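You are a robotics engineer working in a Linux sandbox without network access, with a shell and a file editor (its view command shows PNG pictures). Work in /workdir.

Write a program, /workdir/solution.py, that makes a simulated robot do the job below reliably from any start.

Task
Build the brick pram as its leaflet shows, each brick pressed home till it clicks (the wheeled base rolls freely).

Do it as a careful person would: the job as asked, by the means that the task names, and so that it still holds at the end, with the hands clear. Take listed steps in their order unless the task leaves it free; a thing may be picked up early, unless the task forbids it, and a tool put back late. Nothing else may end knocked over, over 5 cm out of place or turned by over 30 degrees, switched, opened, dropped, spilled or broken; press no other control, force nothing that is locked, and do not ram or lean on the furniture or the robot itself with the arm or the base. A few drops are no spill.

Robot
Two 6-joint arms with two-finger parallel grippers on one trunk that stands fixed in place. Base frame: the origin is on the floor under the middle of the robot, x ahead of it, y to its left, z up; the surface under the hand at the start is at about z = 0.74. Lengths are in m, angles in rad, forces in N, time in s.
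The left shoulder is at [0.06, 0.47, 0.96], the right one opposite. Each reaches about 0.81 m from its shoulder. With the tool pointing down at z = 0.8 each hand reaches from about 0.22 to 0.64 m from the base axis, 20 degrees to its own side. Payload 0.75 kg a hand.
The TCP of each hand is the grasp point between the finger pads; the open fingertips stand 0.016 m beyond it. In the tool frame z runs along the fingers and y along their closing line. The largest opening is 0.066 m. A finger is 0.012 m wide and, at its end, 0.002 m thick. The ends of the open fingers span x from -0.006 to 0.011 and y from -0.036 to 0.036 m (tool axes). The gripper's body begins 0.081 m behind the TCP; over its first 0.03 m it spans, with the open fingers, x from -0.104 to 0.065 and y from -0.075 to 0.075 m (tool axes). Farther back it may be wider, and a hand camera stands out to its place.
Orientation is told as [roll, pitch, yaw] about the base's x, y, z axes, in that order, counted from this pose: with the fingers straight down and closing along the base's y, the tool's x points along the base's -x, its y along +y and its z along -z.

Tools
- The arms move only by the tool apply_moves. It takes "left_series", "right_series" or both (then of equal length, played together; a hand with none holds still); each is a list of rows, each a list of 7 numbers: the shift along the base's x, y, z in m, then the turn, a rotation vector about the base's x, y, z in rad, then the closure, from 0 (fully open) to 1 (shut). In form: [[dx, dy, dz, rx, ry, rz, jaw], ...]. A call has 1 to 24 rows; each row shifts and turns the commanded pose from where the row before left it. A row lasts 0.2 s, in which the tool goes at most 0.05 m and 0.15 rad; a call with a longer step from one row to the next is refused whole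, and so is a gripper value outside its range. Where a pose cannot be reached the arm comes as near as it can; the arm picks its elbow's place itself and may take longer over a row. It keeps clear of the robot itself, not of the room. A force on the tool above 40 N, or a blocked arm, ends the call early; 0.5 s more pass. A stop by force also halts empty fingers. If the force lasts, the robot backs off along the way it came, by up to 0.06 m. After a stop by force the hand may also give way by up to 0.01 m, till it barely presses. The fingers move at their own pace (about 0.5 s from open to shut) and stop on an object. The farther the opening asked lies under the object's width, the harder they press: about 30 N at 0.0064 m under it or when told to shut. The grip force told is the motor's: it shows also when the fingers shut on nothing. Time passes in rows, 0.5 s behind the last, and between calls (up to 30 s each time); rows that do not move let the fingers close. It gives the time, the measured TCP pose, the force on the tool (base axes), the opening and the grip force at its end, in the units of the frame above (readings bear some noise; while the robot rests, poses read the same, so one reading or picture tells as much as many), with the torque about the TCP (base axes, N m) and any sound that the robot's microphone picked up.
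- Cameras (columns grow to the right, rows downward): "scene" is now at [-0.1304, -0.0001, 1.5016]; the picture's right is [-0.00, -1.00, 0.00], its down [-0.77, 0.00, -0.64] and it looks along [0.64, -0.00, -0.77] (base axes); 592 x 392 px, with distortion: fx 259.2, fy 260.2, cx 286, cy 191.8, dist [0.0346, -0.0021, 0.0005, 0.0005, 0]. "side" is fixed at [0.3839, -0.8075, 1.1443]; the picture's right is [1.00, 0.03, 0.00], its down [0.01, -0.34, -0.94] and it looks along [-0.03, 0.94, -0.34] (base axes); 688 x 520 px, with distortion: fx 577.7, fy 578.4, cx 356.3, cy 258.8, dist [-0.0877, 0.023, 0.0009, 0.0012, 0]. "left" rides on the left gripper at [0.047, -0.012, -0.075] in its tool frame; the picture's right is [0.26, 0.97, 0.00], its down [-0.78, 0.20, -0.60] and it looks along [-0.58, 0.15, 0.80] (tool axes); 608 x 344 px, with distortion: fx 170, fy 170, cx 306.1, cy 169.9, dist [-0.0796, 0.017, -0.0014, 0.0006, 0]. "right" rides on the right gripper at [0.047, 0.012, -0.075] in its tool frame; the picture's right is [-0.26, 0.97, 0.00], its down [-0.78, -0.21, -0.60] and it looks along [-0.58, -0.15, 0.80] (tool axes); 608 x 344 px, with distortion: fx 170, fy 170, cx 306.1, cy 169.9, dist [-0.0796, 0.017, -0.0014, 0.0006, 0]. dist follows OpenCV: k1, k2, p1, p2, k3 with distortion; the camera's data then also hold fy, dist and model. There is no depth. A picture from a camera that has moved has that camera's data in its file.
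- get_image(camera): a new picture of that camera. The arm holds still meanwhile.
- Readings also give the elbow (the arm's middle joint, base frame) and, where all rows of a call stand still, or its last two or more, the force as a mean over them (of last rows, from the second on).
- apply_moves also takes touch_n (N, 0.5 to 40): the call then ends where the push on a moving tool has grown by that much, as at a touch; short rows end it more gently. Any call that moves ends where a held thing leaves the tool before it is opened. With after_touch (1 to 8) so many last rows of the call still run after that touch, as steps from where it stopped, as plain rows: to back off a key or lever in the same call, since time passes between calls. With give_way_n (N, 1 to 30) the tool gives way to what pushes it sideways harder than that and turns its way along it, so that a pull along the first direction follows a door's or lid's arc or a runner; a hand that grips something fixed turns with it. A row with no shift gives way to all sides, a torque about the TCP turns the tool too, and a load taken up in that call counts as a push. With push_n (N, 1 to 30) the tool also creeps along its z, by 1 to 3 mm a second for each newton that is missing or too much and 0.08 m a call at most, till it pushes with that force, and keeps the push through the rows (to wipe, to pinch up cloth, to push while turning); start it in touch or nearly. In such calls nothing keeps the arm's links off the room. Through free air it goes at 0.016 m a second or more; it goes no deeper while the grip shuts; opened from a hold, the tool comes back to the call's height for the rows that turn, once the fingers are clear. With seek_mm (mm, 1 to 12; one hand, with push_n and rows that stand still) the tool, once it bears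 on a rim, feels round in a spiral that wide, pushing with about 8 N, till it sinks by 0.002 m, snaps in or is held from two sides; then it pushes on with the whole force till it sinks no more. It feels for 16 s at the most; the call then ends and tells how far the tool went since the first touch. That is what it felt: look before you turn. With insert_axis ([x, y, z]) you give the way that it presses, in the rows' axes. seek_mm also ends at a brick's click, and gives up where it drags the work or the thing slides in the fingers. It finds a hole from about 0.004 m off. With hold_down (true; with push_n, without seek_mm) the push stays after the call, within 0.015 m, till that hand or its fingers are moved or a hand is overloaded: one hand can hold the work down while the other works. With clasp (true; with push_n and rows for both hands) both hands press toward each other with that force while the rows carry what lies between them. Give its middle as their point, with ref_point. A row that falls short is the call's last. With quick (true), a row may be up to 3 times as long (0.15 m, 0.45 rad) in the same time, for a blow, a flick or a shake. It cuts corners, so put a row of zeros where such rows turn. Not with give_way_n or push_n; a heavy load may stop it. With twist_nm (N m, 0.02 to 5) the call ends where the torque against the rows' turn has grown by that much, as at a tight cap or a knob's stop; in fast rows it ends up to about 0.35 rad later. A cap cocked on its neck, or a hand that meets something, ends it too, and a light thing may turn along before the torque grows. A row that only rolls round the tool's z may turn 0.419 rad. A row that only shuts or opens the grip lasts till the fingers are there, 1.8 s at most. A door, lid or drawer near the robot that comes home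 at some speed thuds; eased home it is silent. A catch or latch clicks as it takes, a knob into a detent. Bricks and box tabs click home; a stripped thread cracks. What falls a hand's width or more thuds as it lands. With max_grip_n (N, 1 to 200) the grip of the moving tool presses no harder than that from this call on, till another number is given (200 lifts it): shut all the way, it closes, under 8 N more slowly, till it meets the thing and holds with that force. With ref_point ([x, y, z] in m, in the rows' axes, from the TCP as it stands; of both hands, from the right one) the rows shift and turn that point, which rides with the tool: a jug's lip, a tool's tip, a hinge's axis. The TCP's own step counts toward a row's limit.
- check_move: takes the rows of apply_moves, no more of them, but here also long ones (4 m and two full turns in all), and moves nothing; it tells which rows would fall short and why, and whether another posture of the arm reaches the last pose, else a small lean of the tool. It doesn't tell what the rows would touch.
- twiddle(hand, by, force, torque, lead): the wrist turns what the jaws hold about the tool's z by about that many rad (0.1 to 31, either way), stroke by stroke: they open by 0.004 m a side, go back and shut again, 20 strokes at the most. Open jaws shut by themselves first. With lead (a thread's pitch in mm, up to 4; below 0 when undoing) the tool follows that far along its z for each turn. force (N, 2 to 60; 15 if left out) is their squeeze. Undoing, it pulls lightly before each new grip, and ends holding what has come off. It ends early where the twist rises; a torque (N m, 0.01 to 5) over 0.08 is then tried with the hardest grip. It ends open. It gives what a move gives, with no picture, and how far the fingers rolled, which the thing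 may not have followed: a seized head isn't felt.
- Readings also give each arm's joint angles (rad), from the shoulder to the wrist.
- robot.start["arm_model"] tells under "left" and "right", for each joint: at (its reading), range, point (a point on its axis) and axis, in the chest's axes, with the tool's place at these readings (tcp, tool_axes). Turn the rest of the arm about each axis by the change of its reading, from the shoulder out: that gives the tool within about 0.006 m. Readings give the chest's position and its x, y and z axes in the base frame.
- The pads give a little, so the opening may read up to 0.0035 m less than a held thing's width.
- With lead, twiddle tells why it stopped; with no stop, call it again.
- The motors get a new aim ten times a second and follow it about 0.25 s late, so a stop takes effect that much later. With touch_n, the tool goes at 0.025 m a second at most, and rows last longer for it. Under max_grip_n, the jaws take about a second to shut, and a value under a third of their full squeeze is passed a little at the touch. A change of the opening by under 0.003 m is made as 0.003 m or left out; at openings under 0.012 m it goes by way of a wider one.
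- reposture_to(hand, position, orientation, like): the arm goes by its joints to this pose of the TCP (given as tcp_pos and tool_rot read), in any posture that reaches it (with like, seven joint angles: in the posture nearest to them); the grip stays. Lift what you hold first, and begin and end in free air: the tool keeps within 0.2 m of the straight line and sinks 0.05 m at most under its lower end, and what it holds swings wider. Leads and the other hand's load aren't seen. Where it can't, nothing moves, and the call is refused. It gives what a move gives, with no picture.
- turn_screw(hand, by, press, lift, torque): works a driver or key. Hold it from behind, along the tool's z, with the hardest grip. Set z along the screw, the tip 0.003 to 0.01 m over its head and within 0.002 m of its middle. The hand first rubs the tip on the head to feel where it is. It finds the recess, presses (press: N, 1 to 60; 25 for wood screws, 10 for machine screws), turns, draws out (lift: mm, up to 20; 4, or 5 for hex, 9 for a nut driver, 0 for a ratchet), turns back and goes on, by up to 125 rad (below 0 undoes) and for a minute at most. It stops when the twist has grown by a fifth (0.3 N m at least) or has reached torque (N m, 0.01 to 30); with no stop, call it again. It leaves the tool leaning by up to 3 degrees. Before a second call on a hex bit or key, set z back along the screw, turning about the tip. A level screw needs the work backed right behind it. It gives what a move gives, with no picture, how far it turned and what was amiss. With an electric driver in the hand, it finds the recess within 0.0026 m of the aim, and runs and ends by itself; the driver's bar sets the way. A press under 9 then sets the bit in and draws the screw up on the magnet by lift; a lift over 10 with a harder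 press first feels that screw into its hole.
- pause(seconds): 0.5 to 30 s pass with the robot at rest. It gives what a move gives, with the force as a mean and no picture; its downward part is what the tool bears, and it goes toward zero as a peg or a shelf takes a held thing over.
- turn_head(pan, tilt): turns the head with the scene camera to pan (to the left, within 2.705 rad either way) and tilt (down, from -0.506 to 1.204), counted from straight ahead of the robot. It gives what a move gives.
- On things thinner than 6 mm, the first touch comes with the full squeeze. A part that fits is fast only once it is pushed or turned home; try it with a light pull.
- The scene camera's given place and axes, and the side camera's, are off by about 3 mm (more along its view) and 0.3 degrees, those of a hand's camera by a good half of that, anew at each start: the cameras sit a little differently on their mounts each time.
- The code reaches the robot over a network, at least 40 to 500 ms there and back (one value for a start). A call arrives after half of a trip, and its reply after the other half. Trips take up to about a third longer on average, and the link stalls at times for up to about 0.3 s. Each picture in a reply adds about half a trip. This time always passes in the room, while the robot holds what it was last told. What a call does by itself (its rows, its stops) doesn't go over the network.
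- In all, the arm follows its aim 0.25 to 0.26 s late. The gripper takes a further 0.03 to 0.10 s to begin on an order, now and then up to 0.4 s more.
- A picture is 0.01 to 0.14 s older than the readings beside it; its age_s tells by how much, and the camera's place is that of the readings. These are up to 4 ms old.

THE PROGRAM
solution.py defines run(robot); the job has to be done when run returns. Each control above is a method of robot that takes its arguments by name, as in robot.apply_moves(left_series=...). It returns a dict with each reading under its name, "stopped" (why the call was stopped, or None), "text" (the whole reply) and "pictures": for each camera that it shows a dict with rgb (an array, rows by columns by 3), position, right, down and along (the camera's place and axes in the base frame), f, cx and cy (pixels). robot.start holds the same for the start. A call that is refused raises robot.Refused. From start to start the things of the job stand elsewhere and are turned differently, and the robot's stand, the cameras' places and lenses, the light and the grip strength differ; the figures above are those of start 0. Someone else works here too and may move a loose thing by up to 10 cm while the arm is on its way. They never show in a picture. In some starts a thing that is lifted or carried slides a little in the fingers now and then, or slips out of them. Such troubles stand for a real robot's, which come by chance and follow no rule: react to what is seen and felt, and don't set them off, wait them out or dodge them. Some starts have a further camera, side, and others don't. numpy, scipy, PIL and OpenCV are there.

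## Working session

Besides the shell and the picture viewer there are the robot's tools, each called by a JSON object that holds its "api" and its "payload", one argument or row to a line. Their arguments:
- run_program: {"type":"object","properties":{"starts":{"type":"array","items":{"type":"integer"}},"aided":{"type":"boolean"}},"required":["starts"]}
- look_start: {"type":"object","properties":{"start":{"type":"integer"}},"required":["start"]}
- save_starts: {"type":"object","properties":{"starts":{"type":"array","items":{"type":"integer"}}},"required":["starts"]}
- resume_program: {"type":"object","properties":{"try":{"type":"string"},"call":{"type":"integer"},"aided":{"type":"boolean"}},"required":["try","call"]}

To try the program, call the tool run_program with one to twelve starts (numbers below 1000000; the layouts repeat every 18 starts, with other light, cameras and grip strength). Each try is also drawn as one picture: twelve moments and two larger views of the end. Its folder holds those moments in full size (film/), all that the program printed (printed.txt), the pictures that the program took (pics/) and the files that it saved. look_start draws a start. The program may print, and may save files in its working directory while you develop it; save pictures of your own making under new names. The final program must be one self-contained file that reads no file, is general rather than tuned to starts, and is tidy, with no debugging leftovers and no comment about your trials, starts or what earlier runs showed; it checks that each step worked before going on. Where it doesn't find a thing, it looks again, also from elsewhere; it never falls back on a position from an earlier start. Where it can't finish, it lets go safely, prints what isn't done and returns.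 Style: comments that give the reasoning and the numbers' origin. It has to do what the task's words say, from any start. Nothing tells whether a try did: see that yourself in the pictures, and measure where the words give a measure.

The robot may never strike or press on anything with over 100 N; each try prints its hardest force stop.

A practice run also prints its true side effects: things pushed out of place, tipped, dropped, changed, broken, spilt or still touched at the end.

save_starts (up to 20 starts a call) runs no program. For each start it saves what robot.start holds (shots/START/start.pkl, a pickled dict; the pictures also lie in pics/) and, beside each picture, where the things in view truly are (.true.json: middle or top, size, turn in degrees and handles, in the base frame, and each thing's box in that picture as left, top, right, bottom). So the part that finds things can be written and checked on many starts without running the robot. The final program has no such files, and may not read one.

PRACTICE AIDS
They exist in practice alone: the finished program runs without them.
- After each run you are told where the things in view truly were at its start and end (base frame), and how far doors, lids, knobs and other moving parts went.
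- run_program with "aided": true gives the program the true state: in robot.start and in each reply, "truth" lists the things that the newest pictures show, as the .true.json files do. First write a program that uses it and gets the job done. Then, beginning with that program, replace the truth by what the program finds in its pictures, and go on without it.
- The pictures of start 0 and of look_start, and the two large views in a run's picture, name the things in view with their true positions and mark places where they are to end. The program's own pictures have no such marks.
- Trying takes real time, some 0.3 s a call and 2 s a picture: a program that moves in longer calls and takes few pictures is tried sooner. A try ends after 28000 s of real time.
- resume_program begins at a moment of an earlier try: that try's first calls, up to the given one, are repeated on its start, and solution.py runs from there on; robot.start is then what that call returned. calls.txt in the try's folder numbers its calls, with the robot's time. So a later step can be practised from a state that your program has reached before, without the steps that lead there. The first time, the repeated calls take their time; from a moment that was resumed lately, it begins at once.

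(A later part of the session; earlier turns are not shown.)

```bash
cd /workdir; cat src/h_skills.py
```

```text
# ---------------------------------------------------------------------------------------------
# Picking up and putting down
# ---------------------------------------------------------------------------------------------

CARRY_HEIGHT = 0.04     # over the loose bricks, yet so low that one that slips stays near


def tolerance(x, y, z, *angles):
    """From millimetres and degrees."""
    return np.r_[np.array([x, y, z]) * MM, np.array(angles) * DEG]


def find_again(view, shapes, T):
    """The pose of a known thing, with one of these shapes, within a few centimetres of T."""
    fits = []
    for shape in shapes:
        for guess in (spot(view, shape, T, np.arange(-15, 16, 5) * DEG, 0.035).pose, T):
            seen = locate(view, shape, guess, spread(6 * MM, 4 * DEG))
            fits.append((support(view, shape, seen), seen))
    found, seen = max(fits, key=lambda fit: (fit[0] - 0.3).sum())
    if found.mean() < 0.4:
        raise Setback("it is not where it was")
    return seen


def identify(view, item, kinds, level, slant):
    """From afar, bricks of one colour look alike and a fallen one like an upright one.  From
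    close by, the colour suggests what lies there and the edges decide, as gloss can wash a
    colour out.  Gives the kind, its pose as seen and the level pose that it was sought from."""
    foot, guesses = pose(p=(*item.middle()[:2], level)), []
    for kind in dict.fromkeys(kinds):
        for rest in rests(kind):
            span = 360 // len(symmetries(kind)) if abs(rest[2, 2]) > 0.9 else 360
            for first in range(0, span, 90):
                yaws = np.arange(first, min(span, first + 90), 15) * DEG
                guesses.append((kind, spot(view, SHAPES[kind], foot @ rest, yaws, 0.03)))
    least = max(0.6 * max(sighting.score for _, sighting in guesses), 20)
    guesses = [(kind, spot(view, SHAPES[kind], sighting.pose, np.arange(-9, 10, 3) * DEG, 0.006).pose)
               for kind, sighting in guesses if sighting.score > least] + [(item.kind, item.pose)]
    fits = []
    for kind, guess in guesses:
        seen = locate(view, SHAPES[kind], guess, spread(6 * MM, slant))
        found, colour = support(view, SHAPES[kind], seen), spot(view, SHAPES[kind], seen, [0], MM)
        if found.mean() > 0.6 and colour.fill > -0.4:
            likely = 1 if guess[2, 2] > 0.9 else 0.4       # few bricks have fallen over
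            fits.append((likely * (found - 0.6).sum() + 0.02 * colour.score, kind, seen, guess))
    return max(fits, key=lambda fit: fit[0])[1:] if fits else None


class Approach:
    """Guides the empty hand to the planned grip on a thing."""

    def __init__(self, table, plan, shape, T):
        self.table, self.hand, self.grip = table, plan.hand, plan.grip
        self.shape, self.pose, self.up = shape, T, T[2, :3]
        # A brick on the board's edge or loose on the pram may lie aslant, and then tells nothing
        # of where down is.
        sides = [table.inside_board(corner) for corner in apply(T, shape.corners())]
        self.riding = plan.item is not table.pram and plan.item.riding
        self.level = (min(sides) > 3 * MM or max(sides) < -3 * MM) and not self.riding
        # A level frame between the fingertips: x toward the camera, y along the closing line.
        self.tips = pose(turn(Y * -self.grip.tilt) @ np.diag([1, -1, -1]), TIP)

    def goal(self, height=0.0):
        return self.pose @ self.grip.tool @ self.tips @ pose(p=Z * height)

    def go(self, height, pace=0.012):
        self.hand.travel(self.goal(height) @ inverse(self.tips), pace=pace)

    def sight(self, height, again=True):
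        """For Hand.line_up.  The thing may have been nudged sideways, but it lies as it did."""
        if again:
            view, guess = self.hand.look(), levelled(self.pose, self.up)
            seen = locate(view, self.shape, guess, spread(2.5 * MM, 2.5 * DEG))
            self.pose = self.hand.register(seen, guess, level=False, axes=Z)
            if support(view, self.shape, self.pose).mean() < 0.4:
                raise Setback("it is no longer where it was")
        return self.goal(height), self.tips

    def come_near(self):
        """Goes to 3 cm over the thing."""
        hand = self.hand
        if hand.closure:
            hand.open_to(FULL_OPENING)
        near = self.goal(self.grip.entry + 0.03) @ inverse(self.tips)
        path = [moved(near, Z * 0.05), near]
        if hand.stretch(path[0]) > 0.595:
            path[0][:3, 3] -= 0.03 * unit(hand.kinematics.wrist(near) * (1, 1, 0))
        hand.travel(*path)

    def settle(self):
        """Goes to just over the studs."""
        above = self.grip.entry + STUD_HEIGHT + 4 * MM
        for _ in range(5):
            self.go(above)
            miss, _ = self.hand.miss(*self.sight(above))
            if (np.abs(miss) < tolerance(3, 2.2, 3, 2.5, 3, 3)).all():
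                return
        raise Setback("the hand does not settle over it")


class Pickup(Approach):
    """Takes a loose brick or the pram."""

    def __init__(self, table, plan):
        self.item, self.is_pram = plan.item, plan.item is table.pram
        thing = (table.pram, table.pram_pose) if self.is_pram else (plan.item.shape, plan.item.pose)
        super().__init__(table, plan, *thing)

    def run(self):
        hand, grip = self.hand, self.grip
        self.table.rider = None     # if this fails, the pram has to be reviewed anew
        self.come_near()
        view = hand.look()
        if self.is_pram or self.item.inspected:
            seen = find_again(view, [self.shape], self.pose)
        else:
            seen = self.inspect(view)
        self.pose = hand.register(seen, self.pose, self.level)
        self.up = self.pose[2, :3]
        self.settle()
        if grip.opening < FULL_OPENING:
            hand.open_to(grip.opening)
        else:
            self.thread()
        self.go(0, pace=0.004)
        self.sight(0)
        depth = 0.8 if grip.entry < 6 * MM else 1.3
        if not hand.line_up(lambda again: self.sight(0, again), 0,
                            tolerance(2, 3, depth, 2.5, 3, 4), 4):
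            raise Setback("the fingers do not get down beside it")
        miss, _ = hand.miss(self.goal(), self.tips)
        hand.open_to(0)
        if abs(hand.width + MM - grip.width) > 3 * MM:      # the pads give by about 1 mm
            raise Setback("the fingers did not close on it")
        # The pads have centred it and set it square to their closing line.
        hand.held = nudged(self.tips, -miss * (1, 0, 1, 0, 1, 0)) @ inverse(self.tips) \
            @ inverse(grip.tool)
        hand.docked = self.riding

    def inspect(self, view):
        """Looks whether the brick is what and where the survey took it to be.  Gives its pose."""
        item = self.item
        kinds = [slot.kind for slot in self.table.missing() if slot.kind.colour == item.kind.colour]
        fit = identify(view, item, kinds, self.table.level(item.middle()),
                       (4 if self.level else 7) * DEG)
        if fit is None:
            self.table.phantoms.append(item)
            raise Setback("it is not where it was")
        kind, seen, resting = fit
        seen, resting = min(((seen @ same, resting @ same) for same in symmetries(kind)),
                            key=lambda pair: -np.trace(pair[0][:3, :3].T @ item.pose[:3, :3]))
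        as_planned = kind == item.kind and np.linalg.norm(offset(item.pose, seen)[3:]) < 30 * DEG
        found = Item(kind, resting, inspected=True)
        found.pose = moved(resting, (item.middle() - found.middle()) * (1, 1, 0))
        self.table.items[self.table.items.index(item)] = self.item = found
        if not as_planned:
            raise Setback(f"from close by it is a {kind.name} that lies otherwise")
        self.pose = found.pose
        return seen

    def thread(self):
        """Across four studs the open fingers have only 1.2 mm to spare on each side."""
        inside, drop = self.grip.entry - 2 * MM, 5 * MM
        for _ in range(6):
            self.hand.line_up(lambda again: self.sight(inside, again), drop,
                              tolerance(2, 0.5, 1.6, 1.2, 2.5, 1.8), 4)
            miss, _ = self.hand.miss(self.goal(inside), self.tips)
            self.hand.sink(self.goal(), self.tips, miss[2] + 1.5 * MM)
            miss, _ = self.hand.miss(*self.sight(inside))
            if miss[2] < 0.8 * MM and abs(miss[1]) < 1.8 * MM:
                return
            self.go(inside + drop)
            self.sight(inside)
        raise Setback("the fingers do not get over its ends")


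def check_hold(hand, grip):
    if hand.width < grip.width - 4 * MM:
        hand.held = None
        raise Setback("it slipped out of the fingers")


def let_go(hand, opening):
    hand.ease()
    hand.open_to(opening)
    hand.held, hand.docked = None, False
    hand.rise(0.03)


def lift_off(hand):
    """Raises what has been gripped to the height for carrying, or off the pram."""
    hand.rise(max(BOARD_Z + CARRY_HEIGHT + 0.012 - hand.tool[2, 3], 0.025))
    hand.docked = False


def put_down(hand, grip, goal):
    """Sets the held thing on the board, by feel, as its height there is known only roughly."""
    lift_off(hand)
    tool = goal @ inverse(hand.held)
    here = hand.tool
    height = max(here[2, 3], tool[2, 3] + CARRY_HEIGHT)
    hand.travel(moved(here, Z * (height - here[2, 3])), moved(tool, Z * (height - tool[2, 3])),
                pace=0.025)
    hand.travel(moved(tool, Z * 10 * MM), pace=0.012)
    for _ in range(8):
        check_hold(hand, grip)
        hand.travel(moved(hand.tool, Z * -4 * MM), pace=0.003)
        if hand.load() > 4:
            break
    let_go(hand, grip.opening)


# ---------------------------------------------------------------------------------------------
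# Fitting a brick
# ---------------------------------------------------------------------------------------------

# Studs enter a brick only within about 0.45 mm of the right place; it then drops by 0.9 mm.
CATCH, DROP = 0.45 * MM, 0.9 * MM
# The camera's error in the brick's place along the pram, anew for each grip: measured as
# 0.15 +- 0.4 mm on bricks that had dropped in.
ERRORS = np.linspace(-1.5, 1.5, 61) * MM
LIKELIHOODS = np.exp(-0.5 * ((ERRORS - 0.15 * MM) / (0.4 * MM)) ** 2)


def catches(error):
    """The chance that the studs catch a brick that is so far off."""
    return 0.8 * np.exp(-(error / CATCH) ** 4)


class Fitting:
    """Takes the held brick to its slot and presses it home."""

    def __init__(self, table, plan):
        self.table, self.hand, self.grip, self.slot = table, plan.hand, plan.grip, plan.slot
        self.shape, self.gripped = SHAPES[plan.slot.kind], plan.hand.held
        self.pram_pose, self.pram_support = table.pram_pose, 0.7
        # Turns the brick's frame so that it has the pram's axes when the brick is in place.
        self.square = pose(plan.goal[:3, :3].T @ table.pram_pose[:3, :3])
        self.likelihoods = LIKELIHOODS.copy()
        self.clicks = plan.hand.clicks
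        # The brick is set down on the side away from any neighbour and slid across the pram, by
        # this much more than the camera says.
        self.side = np.sign(self.slot.pose[1, 3]) or 1
        self.doubt = (1.8 if self.slot.slim else 0.9) * MM
        # Heights are seen up to 1.3 mm off, so they are judged against that seen on the studs.
        self.on_studs, self.hand_on_studs = STUD_HEIGHT, plan.hand.read_pose[2, 3]

    def seat(self, height=0.0):
        return self.pram_pose @ pose(p=self.slot.pose[:3, 3] + Z * height)

    def carried(self):
        return self.hand.held @ self.square

    def gap(self):
        return offset(self.seat(), self.hand.tool @ self.carried())

    def clicked(self):
        return self.hand.clicks > self.clicks

    def sunk(self):
        return self.gap()[2] < max(STUD_HEIGHT / 2, self.on_studs - 2.6 * MM)

    def see_brick(self, view):
        """Each fit starts from the pose in which the brick was gripped, or the small errors of
        fit upon fit would add up.  A brick that has slid in the fingers is sought afresh."""
        hand, shape = self.hand, self.shape
        check_hold(hand, self.grip)
        view.screens = [(self.table.pram, self.pram_pose, 0)]
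        guess = hand.tool @ self.gripped
        seen = locate(view, shape, guess, spread(1.5 * MM, 2.5 * DEG))
        if np.linalg.norm(offset(guess, seen)[:3]) > 2.5 * MM \
                or support(view, shape, seen).mean() < 0.5:
            seen = max(seen, locate(view, shape, seen, spread(4 * MM, 6 * DEG)),
                       key=lambda T: support(view, shape, T).mean())
            self.gripped = inverse(hand.tool) @ seen
        hand.held = inverse(hand.tool) @ seen
        view.screens = [(shape, seen, 0.7 * MM)]
        return seen

    def look(self):
        """Measures brick and pram.  Gives whether the pram stands on its four wheels; a brick
        that touches it may tip it or lift it."""
        hand, pram = self.hand, self.table.pram
        view = hand.look()
        self.see_brick(view)
        seen = locate(view, pram, self.pram_pose, spread(2.5 * MM, 2 * DEG))
        if support(view, pram, seen).mean() < 0.85 * self.pram_support:
            try:
                seen = find_again(view, [pram], levelled(self.pram_pose))
            except Setback:
                if hand.docked:
                    return False
                raise
        self.pram_support = max(support(view, pram, seen).mean(), 0.6)
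        self.table.pram_pose = levelled(seen)
        self.table.pram_pose[2, 3] = BOARD_Z + DECK_HEIGHT
        self.pram_pose = seen if hand.docked else hand.register(seen, self.table.pram_pose, axes=Z)
        return self.pram_pose[2, 2] > np.cos(3 * DEG)

    def run(self):
        self.table.doubtful = self.slot
        if self.hand.docked and not self.lift():    # it was gripped on the pram, and is stuck
            return self.finish()
        self.come_near()
        self.come_down()
        for _ in range(12):
            if not self.line_up():
                continue
            if self.touch() and self.slide() and self.press():
                return self.leave()
            if not self.lift():
                return self.finish()
        raise Setback("the brick does not go onto its studs")

    def come_near(self):
        """Carries the brick low as far as it can, then over the pram, and finds that."""
        hand, pram = self.hand, self.table.pram
        lift_off(hand)
        self.see_brick(hand.look())
        height = max(pram.corners()[:, 2].max() - self.slot.pose[2, 3], 0) + 24 * MM
        over = self.seat(height) @ inverse(self.carried())
        away = (hand.tool[:3, 3] - over[:3, 3]) * (1, 1, 0)
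        path = [moved(over, unit(away) * min(0.1, np.linalg.norm(away))), over]
        if np.linalg.norm(away) > 0.18:
            path.insert(0, moved(over, unit(away) * 0.16 + Z * (hand.tool[2, 3] - over[2, 3])))
        hand.travel(*path, pace=0.03)
        view = hand.look()
        view.blind = np.maximum(view.blind, view.silhouette(self.shape, self.see_brick(view)))
        self.pram_pose = hand.register(find_again(view, [pram], self.pram_pose), self.pram_pose)

    def sight(self, place):
        """For Hand.line_up, toward a place that is given from the seat."""
        def sight(again):
            if again:
                self.look()
            return nudged(self.seat(), place), self.carried()
        return sight

    def come_down(self):
        """To just over the neighbours, then past them to just over the studs."""
        berth = self.slot.berth
        for height, aside in ((BRICK + 11 * MM if berth.any() else 17 * MM, 2.1 * MM),
                              (10 * MM, 0.9 * MM)):
            place = np.r_[berth * (aside + self.doubt), height, 0, 0, 0]
            self.hand.travel(nudged(self.seat(), place) @ inverse(self.carried()), pace=0.008)
            self.look()
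            if not self.hand.line_up(self.sight(place), 0, tolerance(1.8, 1.8, 4, 2, 2, 2.5), 4):
                raise Setback("the brick does not settle over its place")

    def waist(self):
        """How the brick moves over the pram as the waist turns."""
        return self.hand.response(self.seat(), self.carried())[:, WAIST]

    def line_up(self):
        """Along x the brick has to be right before it touches, since the pram then rolls along
        with it; the aim is the place with the best chance after the tries so far."""
        ahead = ERRORS[np.argmax(catches(ERRORS[:, None] - ERRORS) @ self.likelihoods)]
        aside = self.side * (self.doubt + 0.8 * MM)
        # Its top leans away from a neighbour that it slides toward, so as not to meet it early.
        place = np.array([ahead, aside, STUD_HEIGHT, -self.slot.berth[1] * 1.5 * DEG, 0,
                          aside * self.waist()[5] / self.waist()[1]])
        # A turn may put the outermost studs off by 0.2 mm sideways and by 0.35 mm in height.
        span = (self.slot.extent - 0.99) * PITCH / 2
        limits = tolerance(0.25, 0.9, 1.8, 1.2, 1.2, 6)
        limits[3:] = np.minimum(limits[3:], MM * np.r_[0.35 / span[::-1], 0.2 / span.max()])
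        return self.hand.line_up(self.sight(place), 3.6 * MM, limits, 4)

    def set_down(self):
        """Lowers the brick till it bears lightly.  Gives whether the pram stays level."""
        hand, load = self.hand, 2 if self.slot.overhangs else 2.5
        clearance = max(0, hand.read_pose[2, 3] - self.hand_on_studs)
        hand.docked, self.clicks = True, hand.clicks
        hand.sink(self.seat(), self.carried(), clearance + 0.8 * MM * load)
        hand.bear(load, 8)
        return self.look()

    def touch(self):
        self.hand_on_studs = self.hand.read_pose[2, 3] - (self.gap()[2] - STUD_HEIGHT)
        level = self.set_down()
        self.on_studs = min(self.gap()[2], STUD_HEIGHT + MM) if level else STUD_HEIGHT
        return level

    def slide(self):
        """Slides the brick across the studs, which the waist does at a constant height.  Gives
        whether it dropped in or stuck there."""
        hand, side, waist = self.hand, self.side, self.waist()[1]
        first = gap = self.gap()
        if catches(first[0] - ERRORS) @ self.likelihoods < 0.06 * self.likelihoods.sum():
            return False
        edge = hand.edges()[int(side * waist > 0), WAIST]
        slack, strain = (hand.angles - hand.aim)[WAIST] + edge, 0.0
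        # The arm bends by 3 or 4 mm before a brick begins to slide.
        while strain < 6 * MM and side * gap[1] > 0.2 * MM - self.doubt:
            step = np.clip(side * gap[1] + self.doubt, MM, 1.8 * MM)
            hand.urge(WAIST, slack - side * step / waist)
            if not self.look():
                return False
            last, gap = gap, self.gap()
            slack, strain = 0, strain + step - side * (last[1] - gap[1])
            if abs(gap[1]) < self.doubt and gap[2] < first[2] - DROP / 2:
                return True
        if abs(gap[1]) < self.doubt and strain >= 6 * MM:
            return True
        self.likelihoods *= 1 - catches((first[0] + gap[0]) / 2 - ERRORS)
        return False

    def lift(self):
        """Raises the brick a little.  Gives whether it came free; if the studs have entered, the
        pram comes along."""
        hand = self.hand
        start = max(hand.read_pose[2, 3], self.hand_on_studs - 2 * MM)
        hand.move([hand.slack_aim(1)], pace=0.012)
        for wanted in (2 * MM, 4 * MM, 6 * MM, 8 * MM):
            for _ in range(12):
                if hand.read_pose[2, 3] < start + wanted:
                    hand.urge(SHOULDER, -0.004)
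            level, gap = self.look(), self.gap()
            if level and gap[2] > self.on_studs + 1.8 * MM or np.abs(gap[:2]).max() > PITCH / 2:
                hand.docked = False
                return True
            if wanted > 5 * MM and gap[2] < self.on_studs:
                break
        return False

    def press(self):
        """Presses harder step by step till the click, short of the robot's stop at 40 N, and of
        what would tip the pram.  A stud takes up to 4.5 N.  Gives whether the brick went down."""
        hand, start, studs = self.hand, self.hand.read_pose, self.slot.studs
        loads = np.arange(3, 6 + 3 * studs, 2.5) if self.slot.overhangs \
            else np.arange(8, min(42, 14 + 5 * studs), 4)
        for load in loads:
            # The handle's bricks stand on one another's single studs; a click may be a lower one's.
            home = self.clicked() and self.sunk()
            if home and not self.slot.overhangs:
                break
            if hand.push(start, load) or not self.look() or hand.force > 33 or home:
                break
        return self.sunk()

    def finish(self):
        """Presses a brick that is stuck on its studs."""
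        self.set_down()
        self.press()
        self.leave()

    def leave(self):
        """A click between two calls goes unheard.  A brick of the handle that has sunk is home
        even so, as it has had more than the force it takes; others are reviewed."""
        hand, grip = self.hand, self.grip
        home, pops = self.sunk() and (self.clicked() or self.slot.overhangs), hand.pops
        # Beside a plate the fingertips stand between studs and have little room.
        let_go(hand, grip.width + 3.5 * MM if self.slot.kind.height == PLATE else grip.opening)
        if home and hand.pops == pops:
            self.table.fill(self.slot)


class Review(Approach):
    """Looks after a brick that may have been left on the pram without a click.  If it is in its
    slot, the shut fingers press it home from above, where they cannot slip along it."""

    def __init__(self, table, plan):
        self.slot = plan.slot
        super().__init__(table, plan, table.pram_shapes()[1], table.pram_pose)

    def find_brick(self):
        """The brick's pose in its slot's frame, or None if it is not near there."""
        view, shape = self.hand.look(), SHAPES[self.slot.kind]
        self.pose = self.hand.register(find_again(view, self.table.pram_shapes(), self.pose),
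                                       self.pose)
        view.pose = self.hand.tool @ self.hand.mount
        view.screens = [(self.table.pram, self.pose, 0)]
        seat = self.pose @ self.slot.pose
        brick = locate(view, shape, moved(seat, Z * 2 * MM), tolerance(0.5, 0.5, 2.5, 1, 1, 1))
        if support(view, shape, brick).mean() > 0.65 and offset(seat, brick)[2] > -2 * MM:
            return inverse(seat) @ brick
        fit = identify(view, Item(self.slot.kind, moved(seat, Z * 2 * MM)), [self.slot.kind],
                       seat[2, 3] + STUD_HEIGHT, 4 * DEG)
        return fit and inverse(seat) @ fit[1]

    def in_slot(self, brick):
        return brick is not None and brick[2, 2] > np.cos(8 * DEG) \
            and np.linalg.norm(brick[:2, 3]) < 1.5 * MM

    def run(self):
        table = self.table
        self.come_near()
        brick, clicked = self.find_brick(), False
        if self.in_slot(brick) and not self.slot.overhangs:
            clicked = self.press()
            brick = self.find_brick()
        # A brick whose click went unheard is flush and stays silent now.
        if self.in_slot(brick) and brick[2, 3] < STUD_HEIGHT / (1.5 if clicked else 2.5):
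            return table.fill(self.slot)
        if brick is None:
            table.doubtful = None
        else:
            table.rider = self.slot.pose @ brick

    def press(self):
        """Gives whether the brick clicked.  The last push is quick enough to get past the
        robot's stop at 40 N, and ends at 50 N."""
        hand = self.hand
        hand.open_to(0)
        self.settle()
        hand.line_up(lambda again: self.sight(0, again), 6 * MM, tolerance(1, 1.2, 2, 3, 3, 4), 5)
        hand.sink(self.goal(), self.tips, 4 * MM)
        hand.bear(3, 8)
        start, clicks = hand.read_pose, hand.clicks
        for force in (10, 17, 24, 30, 50)[:1 + self.slot.studs // 2]:
            if hand.push(start, force, 0.003 if force < 40 else 0.012) or hand.clicks > clicks:
                break
        hand.ease()
        hand.rise(0.03)
        hand.open_to(FULL_OPENING)
        return hand.clicks > clicks
```

{"api": "resume_program", "payload": {
  "try": "028_start0",
  "call": 1369,
  "aided": true
}}

```text
start 0: the program ran to its end; ended at 2227 s after 246 calls; force stops 1, the hardest at 47 N; side effects: none; picture: runs/035_start0/film.png
truly, at the start (base frame, m): dark grey wheeled base middle [0.416, 0.023, 0.767], turned 2.0 degrees; blue two-by-four brick middle [0.403, -0.299, 0.761], turned 98.0 degrees; white two-by-four brick middle [0.327, 0.243, 0.761], turned 92.0 degrees; blue two-by-four brick middle [0.391, 0.215, 0.761], turned 94.0 degrees; white two-by-two brick middle [0.389, 0.363, 0.761], turned 95.0 degrees; pink two-by-two building plate middle [0.394, 0.296, 0.754], turned 87.0 degrees; blue one-by-four brick middle [0.423, -0.217, 0.761], turned 138.0 degrees; blue one-by-four brick middle [0.279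, -0.152, 0.761], turned 92.0 degrees; red two-by-four brick middle [0.406, -0.145, 0.761], turned 93.0 degrees; red two-by-four brick middle [0.326, 0.342, 0.761], turned 93.0 degrees; red two-by-four sloped brick middle [0.338, -0.15, 0.761], turned 3.0 degrees; yellow round brick middle [0.269, 0.369, 0.761], turned -90.0 degrees; yellow round brick middle [0.276, -0.222, 0.761], turned 115.0 degrees; yellow one-by-four brick middle [0.27, 0.192, 0.761], turned 92.0 degrees; black one-by-four building plate middle [0.269, 0.293, 0.754], turned -90.0 degrees; toy wheel middle [0.381, 0.063, 0.763], turned to 0.0 degrees (shut 0.0, open 360.0)
truly, at the end (base frame, m): dark grey wheeled base middle [0.356, -0.009, 0.767], turned -4.0 degrees; blue two-by-four brick middle [0.325, -0.007, 0.793], turned 86.0 degrees; white two-by-four brick middle [0.356, -0.009, 0.793], turned 86.0 degrees; blue two-by-four brick middle [0.388, -0.011, 0.793], turned 86.0 degrees; white two-by-two brick middle [0.356, -0.009, 0.812], turned 86.0 degrees; pink two-by-two building plate middle [0.388, -0.011, 0.806], turned 86.0 degrees; blue one-by-four brick middle [0.374, 0.014, 0.812], turned 176.0 degrees; blue one-by-four brick middle [0.371, -0.034, 0.812], turned -4.0 degrees; red two-by-four brick middle [0.325, -0.007, 0.812], turned 86.0 degrees; red two-by-four brick middle [0.325, -0.007, 0.831], turned -94.0 degrees; red two-by-four sloped brick middle [0.325, -0.007, 0.85], turned 176.0 degrees; yellow round brick middle [0.468, 0.039, 0.757], turned 172.0 degrees; yellow round brick middle [0.395, -0.035, 0.831], turned 84.0 degrees; yellow one-by-four brick middle [0.396, -0.011, 0.849], turned 87.0 degrees; black one-by-four building plate middle [0.396, -0.01,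 0.864], turned -93.0 degrees
truly, parts that move: toy wheel turns from 0 (shut) to 360 (open) degrees: 0 at the start, -79.9 to 321.6 on the way, 34.5 at the end
resume /028_start0/state_1369.pkl
1615 The pram is built.
built 14 {'move': 162, 'pic': 84, 'calls': 1615} 723s
```

```bash
cd /workdir; cat src/e_arm.py src/f_hand.py src/i_main.py
```

```text
# ---------------------------------------------------------------------------------------------
# The arms.  Each joint is a spring with friction: it stays put while its aim is within a band
# round it, and trails the aim by the band's edge when it moves.  So the program thinks in joint
# angles, adds the edge for each joint's direction, and moves as few joints as it can.  Even so
# each move ends half a millimetre off, by chance, and fine steps have to be repeated.
# ---------------------------------------------------------------------------------------------

JOINTS = [0, 1, 3, 4, 5, 6]     # the readings list a third joint, which these arms don't have
WAIST, SHOULDER, ELBOW = range(3)       # the shoulder's angle rises as the hand goes down
# Measured on the arms, for waist, shoulder, elbow, forearm, wrist and roll: aim less angle while
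# the angle rises and while it falls, what each metre of reach adds to that at the shoulder, the
# scatter of a small step, and the stiffness in N m / rad.
TRAIL = np.array([[3.1, 10, 0.5, 3.1, 4.8, 4.0], [-3.0, -14, -14.3, -3.0, -4.3, -3.1]]) * 1e-3
SAG = np.outer([-27.9, -65.5], np.eye(6)[SHOULDER]) * 1e-3
SCATTER = np.array([1, 2.2, 3, 2, 2.3, 2.2]) * 1e-3
STIFFNESS = np.array([250, 255, 250, 110, 110, 110])
WRIST_TO_TCP = 0.2
JOINT_SETS = np.array(list(itertools.product((False, True), repeat=6))[1:])


class Kinematics:
    def __init__(self, start, side):
        model, chest = start["arm_model"][side], np.array(start["chest position"])
        self.zero, self.limits, self.points, axes = (
            np.array(model[key])[JOINTS] for key in ("at", "range", "point", "axis"))
        self.points += chest
        self.axes = axes / np.linalg.norm(axes, axis=1)[:, None]
        u, _, v = np.linalg.svd(np.array(model["tool_axes"]).T)
        self.tool = pose(u @ v, model["tcp"] + chest)

    def forward(self, angles):
        """The tool's pose and its Jacobian."""
        T, axes, points = np.eye(4), [], []
        for axis, point, angle in zip(self.axes, self.points, angles - self.zero):
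            axes.append(T[:3, :3] @ axis)
            points.append(apply(T, point))
            R = turn(axis * angle)
            T = T @ pose(R, point - R @ point)
        T = T @ self.tool
        return T, np.vstack([np.cross(axes, T[:3, 3] - points).T, np.transpose(axes)])

    def wrist(self, T):
        """From the shoulder to the wrist, with the tool at T."""
        return T[:3, 3] - WRIST_TO_TCP * T[:3, 2] - self.points[SHOULDER]

    def solve(self, T, near=None):
        """The joint angles for the tool at T, or None."""
        if near is None:
            (x, y, _), (x0, y0, _) = self.wrist(T), self.wrist(self.tool)
            waist = self.zero[0] + self.axes[0, 2] * (np.arctan2(y, x) - np.arctan2(y0, x0))
            near = np.array([waist, 0.2, 1.3, 0, 1.3, 0])   # elbow up, hand down
            here, jacobian = self.forward(near)
            near[5] = rotvec(T[:3, :3] @ here[:3, :3].T) @ jacobian[3:, 5]
        angles = near.copy()
        for _ in range(40):
            here, jacobian = self.forward(angles)
            miss = np.r_[T[:3, 3] - here[:3, 3], rotvec(T[:3, :3] @ here[:3, :3].T)]
            if np.abs(miss).max() < 1e-6:
                angles[5] = (angles[5] + np.pi) % (2 * np.pi) - np.pi
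                inside = (angles > self.limits[:, 0] + 0.06) & (angles < self.limits[:, 1] - 0.06)
                return angles if inside.all() else None
            step = np.linalg.solve(jacobian.T @ jacobian + 1e-6 * np.eye(6), jacobian.T @ miss)
            angles += step * min(1, 0.3 / np.abs(step).max())
        return None


class Arm:
    """An arm's motion.  Its poses are the survey's: the readings, corrected by lean and bias."""

    def __init__(self, robot, side):
        self.robot, self.side = robot, side
        self.kinematics = Kinematics(robot.start, side)
        self.lean, self.bias = np.eye(3), np.zeros(3)
        self.learnt = np.zeros((2, 6))      # what the bands' edges have turned out to differ by
        self.closure, self.parked = 0.0, False
        self.clicks = self.pops = 0         # bricks heard going home and coming loose
        self._take(robot.start)
        self.aim = self.angles.copy()

    def _take(self, reply):
        """The TCP's place is told finely and the angles coarsely, so both are merged."""
        def reading(name):
            return np.array(reply[f"{self.side}_{name}"])

        angles = reading("joint angles")[JOINTS]
        T, jacobian = self.kinematics.forward(angles)
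        R = Rotation.from_euler("xyz", reading("tool_rot")).as_matrix() @ TOOL_DOWN
        miss = np.r_[reading("tcp_pos") - T[:3, 3], rotvec(R @ T[:3, :3].T)]
        weighted = jacobian.T * spread(15, 1) ** 2
        self.angles = angles + np.linalg.solve(weighted @ jacobian + np.eye(6), weighted @ miss)
        self.read_pose, self.jacobian = self.kinematics.forward(self.angles)
        self.width, self.force = float(reading("width")), np.linalg.norm(reading("ft_force"))

    def call(self, name, **arguments):
        try:
            reply = getattr(self.robot, name)(**arguments)
        except self.robot.Refused as refusal:
            raise Setback(f"the robot refused: {refusal}") from None
        self.clicks += "click" in str(reply.get("heard"))
        self.pops += "pop" in str(reply.get("heard"))
        return reply

    @property
    def tool(self):
        return pose(self.lean @ self.read_pose[:3, :3], self.read_pose[:3, 3] + self.bias)

    def as_read(self, T):
        return pose(self.lean.T @ T[:3, :3], T[:3, 3] - self.bias)

    def stretch(self, T):
        return np.linalg.norm(self.kinematics.wrist(self.as_read(T)))

    def solve(self, T, near=None):
        angles = self.kinematics.solve(self.as_read(T), near)
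        if angles is None:
            raise Setback(f"the {self.side} arm does not reach there")
        return angles

    def band(self, angles):
        """The bands' edges.  The reach is that of the gripper's middle, 0.1 m behind the TCP."""
        T, jacobian = self.kinematics.forward(angles)
        motion = jacobian[:3, SHOULDER] - 0.1 * np.cross(jacobian[3:, SHOULDER], T[:3, 2])
        return TRAIL - SAG * motion[2]

    def send(self, aims, pace=0.04, rest=0):
        """Takes the commanded pose through the joint aims, by pace a row at most.  Gives why the
        robot stopped it, or None."""
        rows, T = [], self.kinematics.forward(self.aim)[0]
        for aim in aims:
            goal = self.kinematics.forward(aim)[0]
            shift, rotation = goal[:3, 3] - T[:3, 3], rotvec(goal[:3, :3] @ T[:3, :3].T)
            count = int(max(np.linalg.norm(shift) / pace, np.linalg.norm(rotation) / 0.14)) + 1
            rows += [[*(shift / count).tolist(), *(rotation / count).tolist(), self.closure]] * count
            T = goal
        rows += [[0] * 6 + [self.closure]] * rest
        self.aim, self.parked = aims[-1].copy(), False
        for first in range(0, len(rows), 24):
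            reply = self.call("apply_moves", **{f"{self.side}_series": rows[first:first + 24]})
            self._take(reply)
            if reply["stopped"]:
                self.aim = self.angles.copy()   # a stop puts the command where the tool is
                return reply["stopped"]
        return None

    def move(self, aims, pace):
        stopped = self.send(aims, pace)
        if stopped:
            raise Setback(f"the {self.side} arm was stopped: {stopped}")

    def follow(self, path, pace=0.04):
        """Takes the joints through the angles of the path.  One that need not move gets its aim
        in the middle of its band, where it does not creep."""
        aims, angles = [], self.angles
        for goal in path:
            edges = self.band(goal) + self.learnt
            aims.append(goal + np.select([goal > angles, goal < angles], edges, edges.mean(0)))
            angles = goal
        self.move(aims, pace)

    def step(self, change):
        """A small step of the joints.  A share of what it falls short by goes into the bands'
        edges, as the friction differs from start to start."""
        goal = self.angles + change
        self.follow([goal], pace=0.012)
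        edge = (change < 0).astype(int), np.arange(6)
        self.learnt[edge] += 0.2 * np.clip(goal - self.angles, -0.006, 0.006) * (change != 0)
        self.learnt = np.clip(self.learnt, -0.008, 0.008)

    def urge(self, joint, amount):
        """Moves one joint's aim on, slowly, whether or not the joint can follow."""
        self.move([self.aim + amount * np.eye(6)[joint]], pace=0.001)

    def travel(self, *goals, pace=0.04):
        """Goes straight from goal to goal.  The hand turns on the way as the joints would turn
        it, so the roll never runs into its stop."""
        path, angles = [], self.angles
        for goal in goals:
            end = self.solve(goal)
            here, there = (self.kinematics.forward(a)[0][:3, 3] for a in (angles, end))
            count = int(max(np.linalg.norm(there - here) / 0.04,
                            np.abs(end - angles).max() / 0.25)) + 1
            for t in np.arange(1, count) / count:
                between = angles + t * (end - angles)
                T = pose(self.kinematics.forward(between)[0][:3, :3], here + t * (there - here))
                straight = self.kinematics.solve(T, between)
                path.append(between if straight is None else straight)
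            path.append(end)
            angles = end
        self.follow(path, pace)

    def rise(self, height):
        """Goes straight up, or as nearly so as the arm's length allows."""
        inward = -unit(self.kinematics.wrist(self.read_pose) * (1, 1, 0))
        for share in (0, 0.1, 0.3, 0.6):
            goal = moved(self.tool, (Z + share * inward) * height)
            if self.stretch(goal) < 0.597:
                break
        self.travel(goal, pace=0.02)

    def open_to(self, opening):
        self.closure = float(np.clip(1 - opening / FULL_OPENING, 0, 1))
        self.send([self.aim], rest=3)

    def edges(self):
        return self.band(self.angles) + self.learnt

    def load(self):
        """How hard the tool presses down, by the shoulder's spring."""
        strain = (self.aim - self.angles - self.edges()[0])[SHOULDER]
        return STIFFNESS[SHOULDER] * strain / -self.jacobian[2, SHOULDER]

    def bear(self, force, steps):
        """Urges the shoulder down till the tool bears on something with about that force."""
        for _ in range(steps):
            if self.load() < force:
                self.urge(SHOULDER, 0.003)

    def slack_aim(self, shoulder_edge=None):
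        """The aim that leaves the joints at ease, with the shoulder's at an edge of its band if
        it is about to move."""
        aim = self.angles + self.edges().mean(0)
        if shoulder_edge is not None:
            aim[SHOULDER] = (self.angles + self.edges()[shoulder_edge])[SHOULDER]
        return aim

    def push(self, start, force, pace=0.003):
        """Presses down along the line through the read pose start.  Each joint's aim is moved by
        just what the force bends it, so that the tool does not wander sideways."""
        miss = np.r_[(start[:3, 3] - self.read_pose[:3, 3]) * (1, 1, 0),
                     rotvec(start[:3, :3] @ self.read_pose[:3, :3].T)]
        aim = self.slack_aim(0) + np.linalg.solve(self.jacobian, miss) \
            - self.jacobian[2] * force / STIFFNESS
        return self.send([aim], pace, rest=3)       # a click is heard only during a call

    def ease(self):
        """Stops pressing, without moving or pulling."""
        self.send([self.slack_aim()], pace=0.012)

    def park(self):
        """Straight ahead of its shoulder and high up, the arm hides nothing from the scene
        camera.  reposture_to also sets the command outright, so small errors don't add up."""
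        goal = pose(TOOL_DOWN, self.kinematics.points[SHOULDER] + (0.3, 0, 0.1))
        angles = self.kinematics.solve(goal)
        if self.tool[2, 3] < CLEAR_Z:
            self.rise(CLEAR_Z - self.tool[2, 3])
        self.travel(pose(self.lean @ goal[:3, :3], goal[:3, 3] + self.bias))
        self._take(self.call("reposture_to", hand=self.side, position=goal[:3, 3].tolist(),
                             orientation=[0, 0, 0], like=np.insert(angles, 2, 0).tolist()))
        self.aim, self.parked = angles, True


# ---------------------------------------------------------------------------------------------
# A hand with its camera
# ---------------------------------------------------------------------------------------------

# The left camera's place and axes (right, down, along) in the tool's frame, as the task gives
# them; the right one is its mirror image.
LEFT_MOUNT = pose(np.array([[0.2559, -0.7756, -0.5770], [0.9667, 0.2052, 0.1529],
                            [-0.0002, -0.5969, 0.8023]]), (0.0471, -0.0125, -0.076))
RIGHT_MOUNT = np.diag([1, -1, 1, 1]) @ LEFT_MOUNT @ np.diag([-1, 1, 1, 1])


class Hand(Arm):
    def __init__(self, robot, side):
        super().__init__(robot, side)
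        self.nominal_mount = self.mount = LEFT_MOUNT if side == "left" else RIGHT_MOUNT
        self.mount_errors = []
        self.board_colour = None
        self.held = None        # the pose of the thing in the fingers, in the tool's frame
        self.docked = False     # that thing is on the pram's studs and may cling to them

    def look(self):
        view = View(self.call("get_image", camera=self.side)["pictures"][self.side])
        if self.width > 0.064 and self.held is None and len(self.mount_errors) < 7:
            self._calibrate(view)
        view.pose = self.tool @ self.mount
        for side in (-1, 1):
            wedge = np.vstack([finger_section(self.width, side, h) for h in (0, 62 * MM)])
            for corners in (wedge, finger_knuckle(self.width, side)):
                fill_hull(view.blind, view.project(self.tool, corners), 1)
        view.blind = grown(view.blind, 3)
        colour = view.board_colour()
        self.board_colour = self.board_colour if colour is None else colour
        if self.board_colour is None:
            raise Setback(f"the {self.side} camera does not see the board")
        view.sort_colours(self.board_colour)
        return view

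    def _calibrate(self, view):
        """The camera sits some millimetres off its given place.  The open fingertips show by how
        much; the median keeps out a picture with something dark behind them."""
        view.pose = self.nominal_mount
        tool = locate(view, finger_outline(self.width), np.eye(4), spread(2.6 * MM, 0.2 * DEG))
        self.mount_errors.append(offset(np.eye(4), tool))
        self.mount = inverse(nudged(np.eye(4), np.median(self.mount_errors, axis=0))) \
            @ self.nominal_mount

    def register(self, seen, expected, level=True, axes=(1, 1, 1)):
        """Corrects the arm's readings by a thing that was seen elsewhere than expected, and
        gives the thing's pose after that.  The hand truly leans by up to 6 degrees, so a thing
        that is known to lie level tells where down is.  The readings' place is good to a
        centimetre or so; what is left over is the thing's own."""
        R = turn(np.cross(seen[:3, :3] @ expected[2, :3], Z) * level)
        if np.linalg.norm(rotvec(R @ self.lean)) > 11 * DEG:
            raise Setback("it does not lie level")
        tool = pose(R, seen[:3, 3] - R @ seen[:3, 3]) @ self.tool
        self.lean = R @ self.lean
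        bias = tool[:3, 3] - self.read_pose[:3, 3]
        self.bias = np.clip(bias + (expected[:3, 3] - seen[:3, 3]) * axes, -0.025, 0.025)
        return pose(R @ seen[:3, :3], seen[:3, 3] + self.bias - bias)

    def response(self, goal, carried):
        """How the frame carried (given in the tool's) moves with each joint, in goal's axes."""
        arm = self.tool[:3, :3] @ carried[:3, 3]
        shift = self.jacobian[:3] + np.cross(self.jacobian[3:].T, arm).T
        return np.vstack([goal[:3, :3].T @ shift, goal[:3, :3].T @ self.jacobian[3:]])

    def miss(self, goal, carried, drop=0.0):
        """By how much the frame carried would miss goal after sinking by drop.  Only the
        shoulder moves for that, which is exact but follows an arc."""
        miss, response = offset(goal, self.tool @ carried), self.response(goal, carried)
        if drop:
            arc = np.eye(6)
            arc[:2, 2] = -response[:2, SHOULDER] / response[2, SHOULDER]
            miss, response = arc @ miss - np.r_[Z * drop, 0, 0, 0], arc @ response
        return miss, response

    def trim(self, miss, response, tolerance):
        """One step against the miss, with the set of joints that promises to leave least of it:
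        each joint that moves adds its own scatter."""
        miss, response = miss / tolerance, response / tolerance[:, None]
        best, least = None, np.inf
        for joints in JOINT_SETS:
            change = np.zeros(6)
            change[joints] = -np.linalg.lstsq(response[:, joints], miss, rcond=None)[0]
            left = np.sum((miss + response @ change) ** 2) \
                + 0.5 * np.sum((response * SCATTER)[:, joints] ** 2)
            if left < least:
                best, least = change, left
        self.step(best)

    def line_up(self, sight, drop, tolerance, pictures):
        """Trims till the miss is within the tolerance: by the readings, and then by a new picture.
        sight(again) gives the goal and the frame carried, from a new picture if again."""
        for count in range(pictures + 1):
            goal, carried = sight(count > 0)
            if (np.abs(self.miss(goal, carried, drop)[0]) < tolerance).all():
                return True
            for _ in range(5 if count < pictures else 0):
                self.trim(*self.miss(goal, carried, drop), tolerance)
                if (np.abs(self.miss(goal, carried, drop)[0]) < 0.85 * tolerance).all():
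                    break
        return False

    def sink(self, goal, carried, depth):
        """Lowers the frame carried along goal's z with the shoulder alone.  The other joints are
        put at ease, so that they don't give way when it touches."""
        change = -depth / self.response(goal, carried)[2, SHOULDER]
        self.move([self.slack_aim(0) + change * np.eye(6)[SHOULDER]], pace=0.004)


# ---------------------------------------------------------------------------------------------
# The whole job
# ---------------------------------------------------------------------------------------------

MOST_SETBACKS = 12      # without a brick fitted in between


class Builder:
    def __init__(self, robot):
        self.robot = robot
        self.hands = [Hand(robot, "left"), Hand(robot, "right")]
        self.table = Table()
        self.planner = Planner(self.table, self.hands)

    def survey(self):
        for hand in self.hands:
            if not hand.parked:
                hand.park()
        self.table.survey(View(self.robot.get_image(camera="scene")["pictures"]["scene"]))

    def carry_out(self, plan):
        if plan.slot and plan.item is self.table.pram:
            return Review(self.table, plan).run()
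        pickup = Pickup(self.table, plan)
        pickup.run()
        if plan.slot:
            return Fitting(self.table, plan).run()
        put_down(plan.hand, plan.grip, plan.goal)
        if pickup.is_pram:
            self.table.pram_pose = plan.goal
        else:
            pickup.item.inspected, self.table.doubtful = False, None

    def tidy_up(self, plan):
        """After a setback: puts a held brick back on the board and takes the hand away."""
        hand = plan.hand
        try:
            if hand.held is not None and hand.width > plan.grip.width - 4 * MM and not hand.docked:
                hand.ease()
                hand.rise(0.025)
                put_down(hand, plan.grip, plan.item.pose)
                self.table.doubtful = None
                return
        except Setback as setback:
            print(f"It could not be put back: {setback}.")
        let_go(hand, max(hand.width, plan.grip.opening))

    def run(self):
        self.robot.turn_head(pan=0.0, tilt=0.98)    # the middle of the table, from the head
        setbacks = 0
        while self.table.missing() and setbacks < MOST_SETBACKS:
            plan = None
            try:
                self.survey()
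                plan = self.planner.next_plan()
                if plan is None:
                    self.table.phantoms = []
                    raise Setback("the next brick is not in view or out of reach")
                self.carry_out(plan)
                setbacks = 0 if plan.slot else setbacks + 0.5
            except Setback as setback:
                print(f"Setback at the {self.table.missing()[0]}: {setback}.")
                setbacks += 1
                if plan:
                    kind = BASE if plan.item is self.table.pram else plan.item.kind
                    self.planner.failures.append((plan.hand, kind, plan.grip))
                    self.tidy_up(plan)
        for hand in self.hands:
            if not hand.parked:
                hand.park()
        missing = self.table.missing()
        print("Not fitted: " + ", ".join(map(str, missing)) if missing else "The pram is built.")


def run(robot):
    Builder(robot).run()
```

```bash
cd /workdir; python3 tmp/att.py 035s0 | cut -c1-220 | head -60
```

```text
-- runs/035_start0
== 1375 right yellow round -> [ 40. -24. 38.4] tilt 12  [0.1 1. ]  555
  1399 n4 x1.29 r-0.9 p0.3 w0.3 y/z/N: -3.0/5.6/2 lift
  1410 n1 x0.45 r-0.9 p0.2 w2.2 y/z/N: -1.8/5.5/3 -1.7/5.5/2 -1.4/5.4/2 0.3/2.2/-0 IN(x0.01) press 1.4 1.4 1.4 True end(0.10 0.30)
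 CLICK, POP
== 1429 right wheeled base -> [ 40. -24. 38.4] tilt 28  [0. 0.9]  532
== 1437 left yellow round -> [40. 24. 38.4] tilt 35  [-0.1 -0.8]  537
  1465 n5 x0.15 r-1.6 p0.5 w-0.3 y/z/N: 1.6/6.0/3 -0.3/5.5/1 IN(x-0.18) press 5.4 5.4 5.4 False end(-0.21 -0.57) lift
  1496 n3 x0.98 r1.3 p0.2 w2.0 y/z/N: 0.9/6.0/2 -1.1/5.7/2 -1.1/5.5/2 IN(x0.76) press 5.7 5.6 -8.3 True end(-2.75 1.33)
== 1513 left yellow 1x4 -> [40. 0. 57.6] tilt 20  [-0. -0.9]  538
  1552 n8 x-0.04 r0.5 p0.7 w0.4 y/z/N: 1.5/4.7/2 CLICK, POP 0.1/4.5/2 CLICK -0.8/3.6/2 IN(x-0.01) press 1.3 CLICK 0.2 True end(-0.10 -0.28)
== 1567 left black 1x4 plate -> [40. 0. 76.8] tilt 20  [-0. -0.9]  535
  1588 n3 x0.39 r-0.0 p0.1 w0.0 y/z/N: 0.6/3.8/2 POP 1.1/0.7/2 1.1/0.7/2 1.5/-0.0/2 1.7/0.0/2 STUCK 1.2 0.1 True end(0.46 1.53)
```

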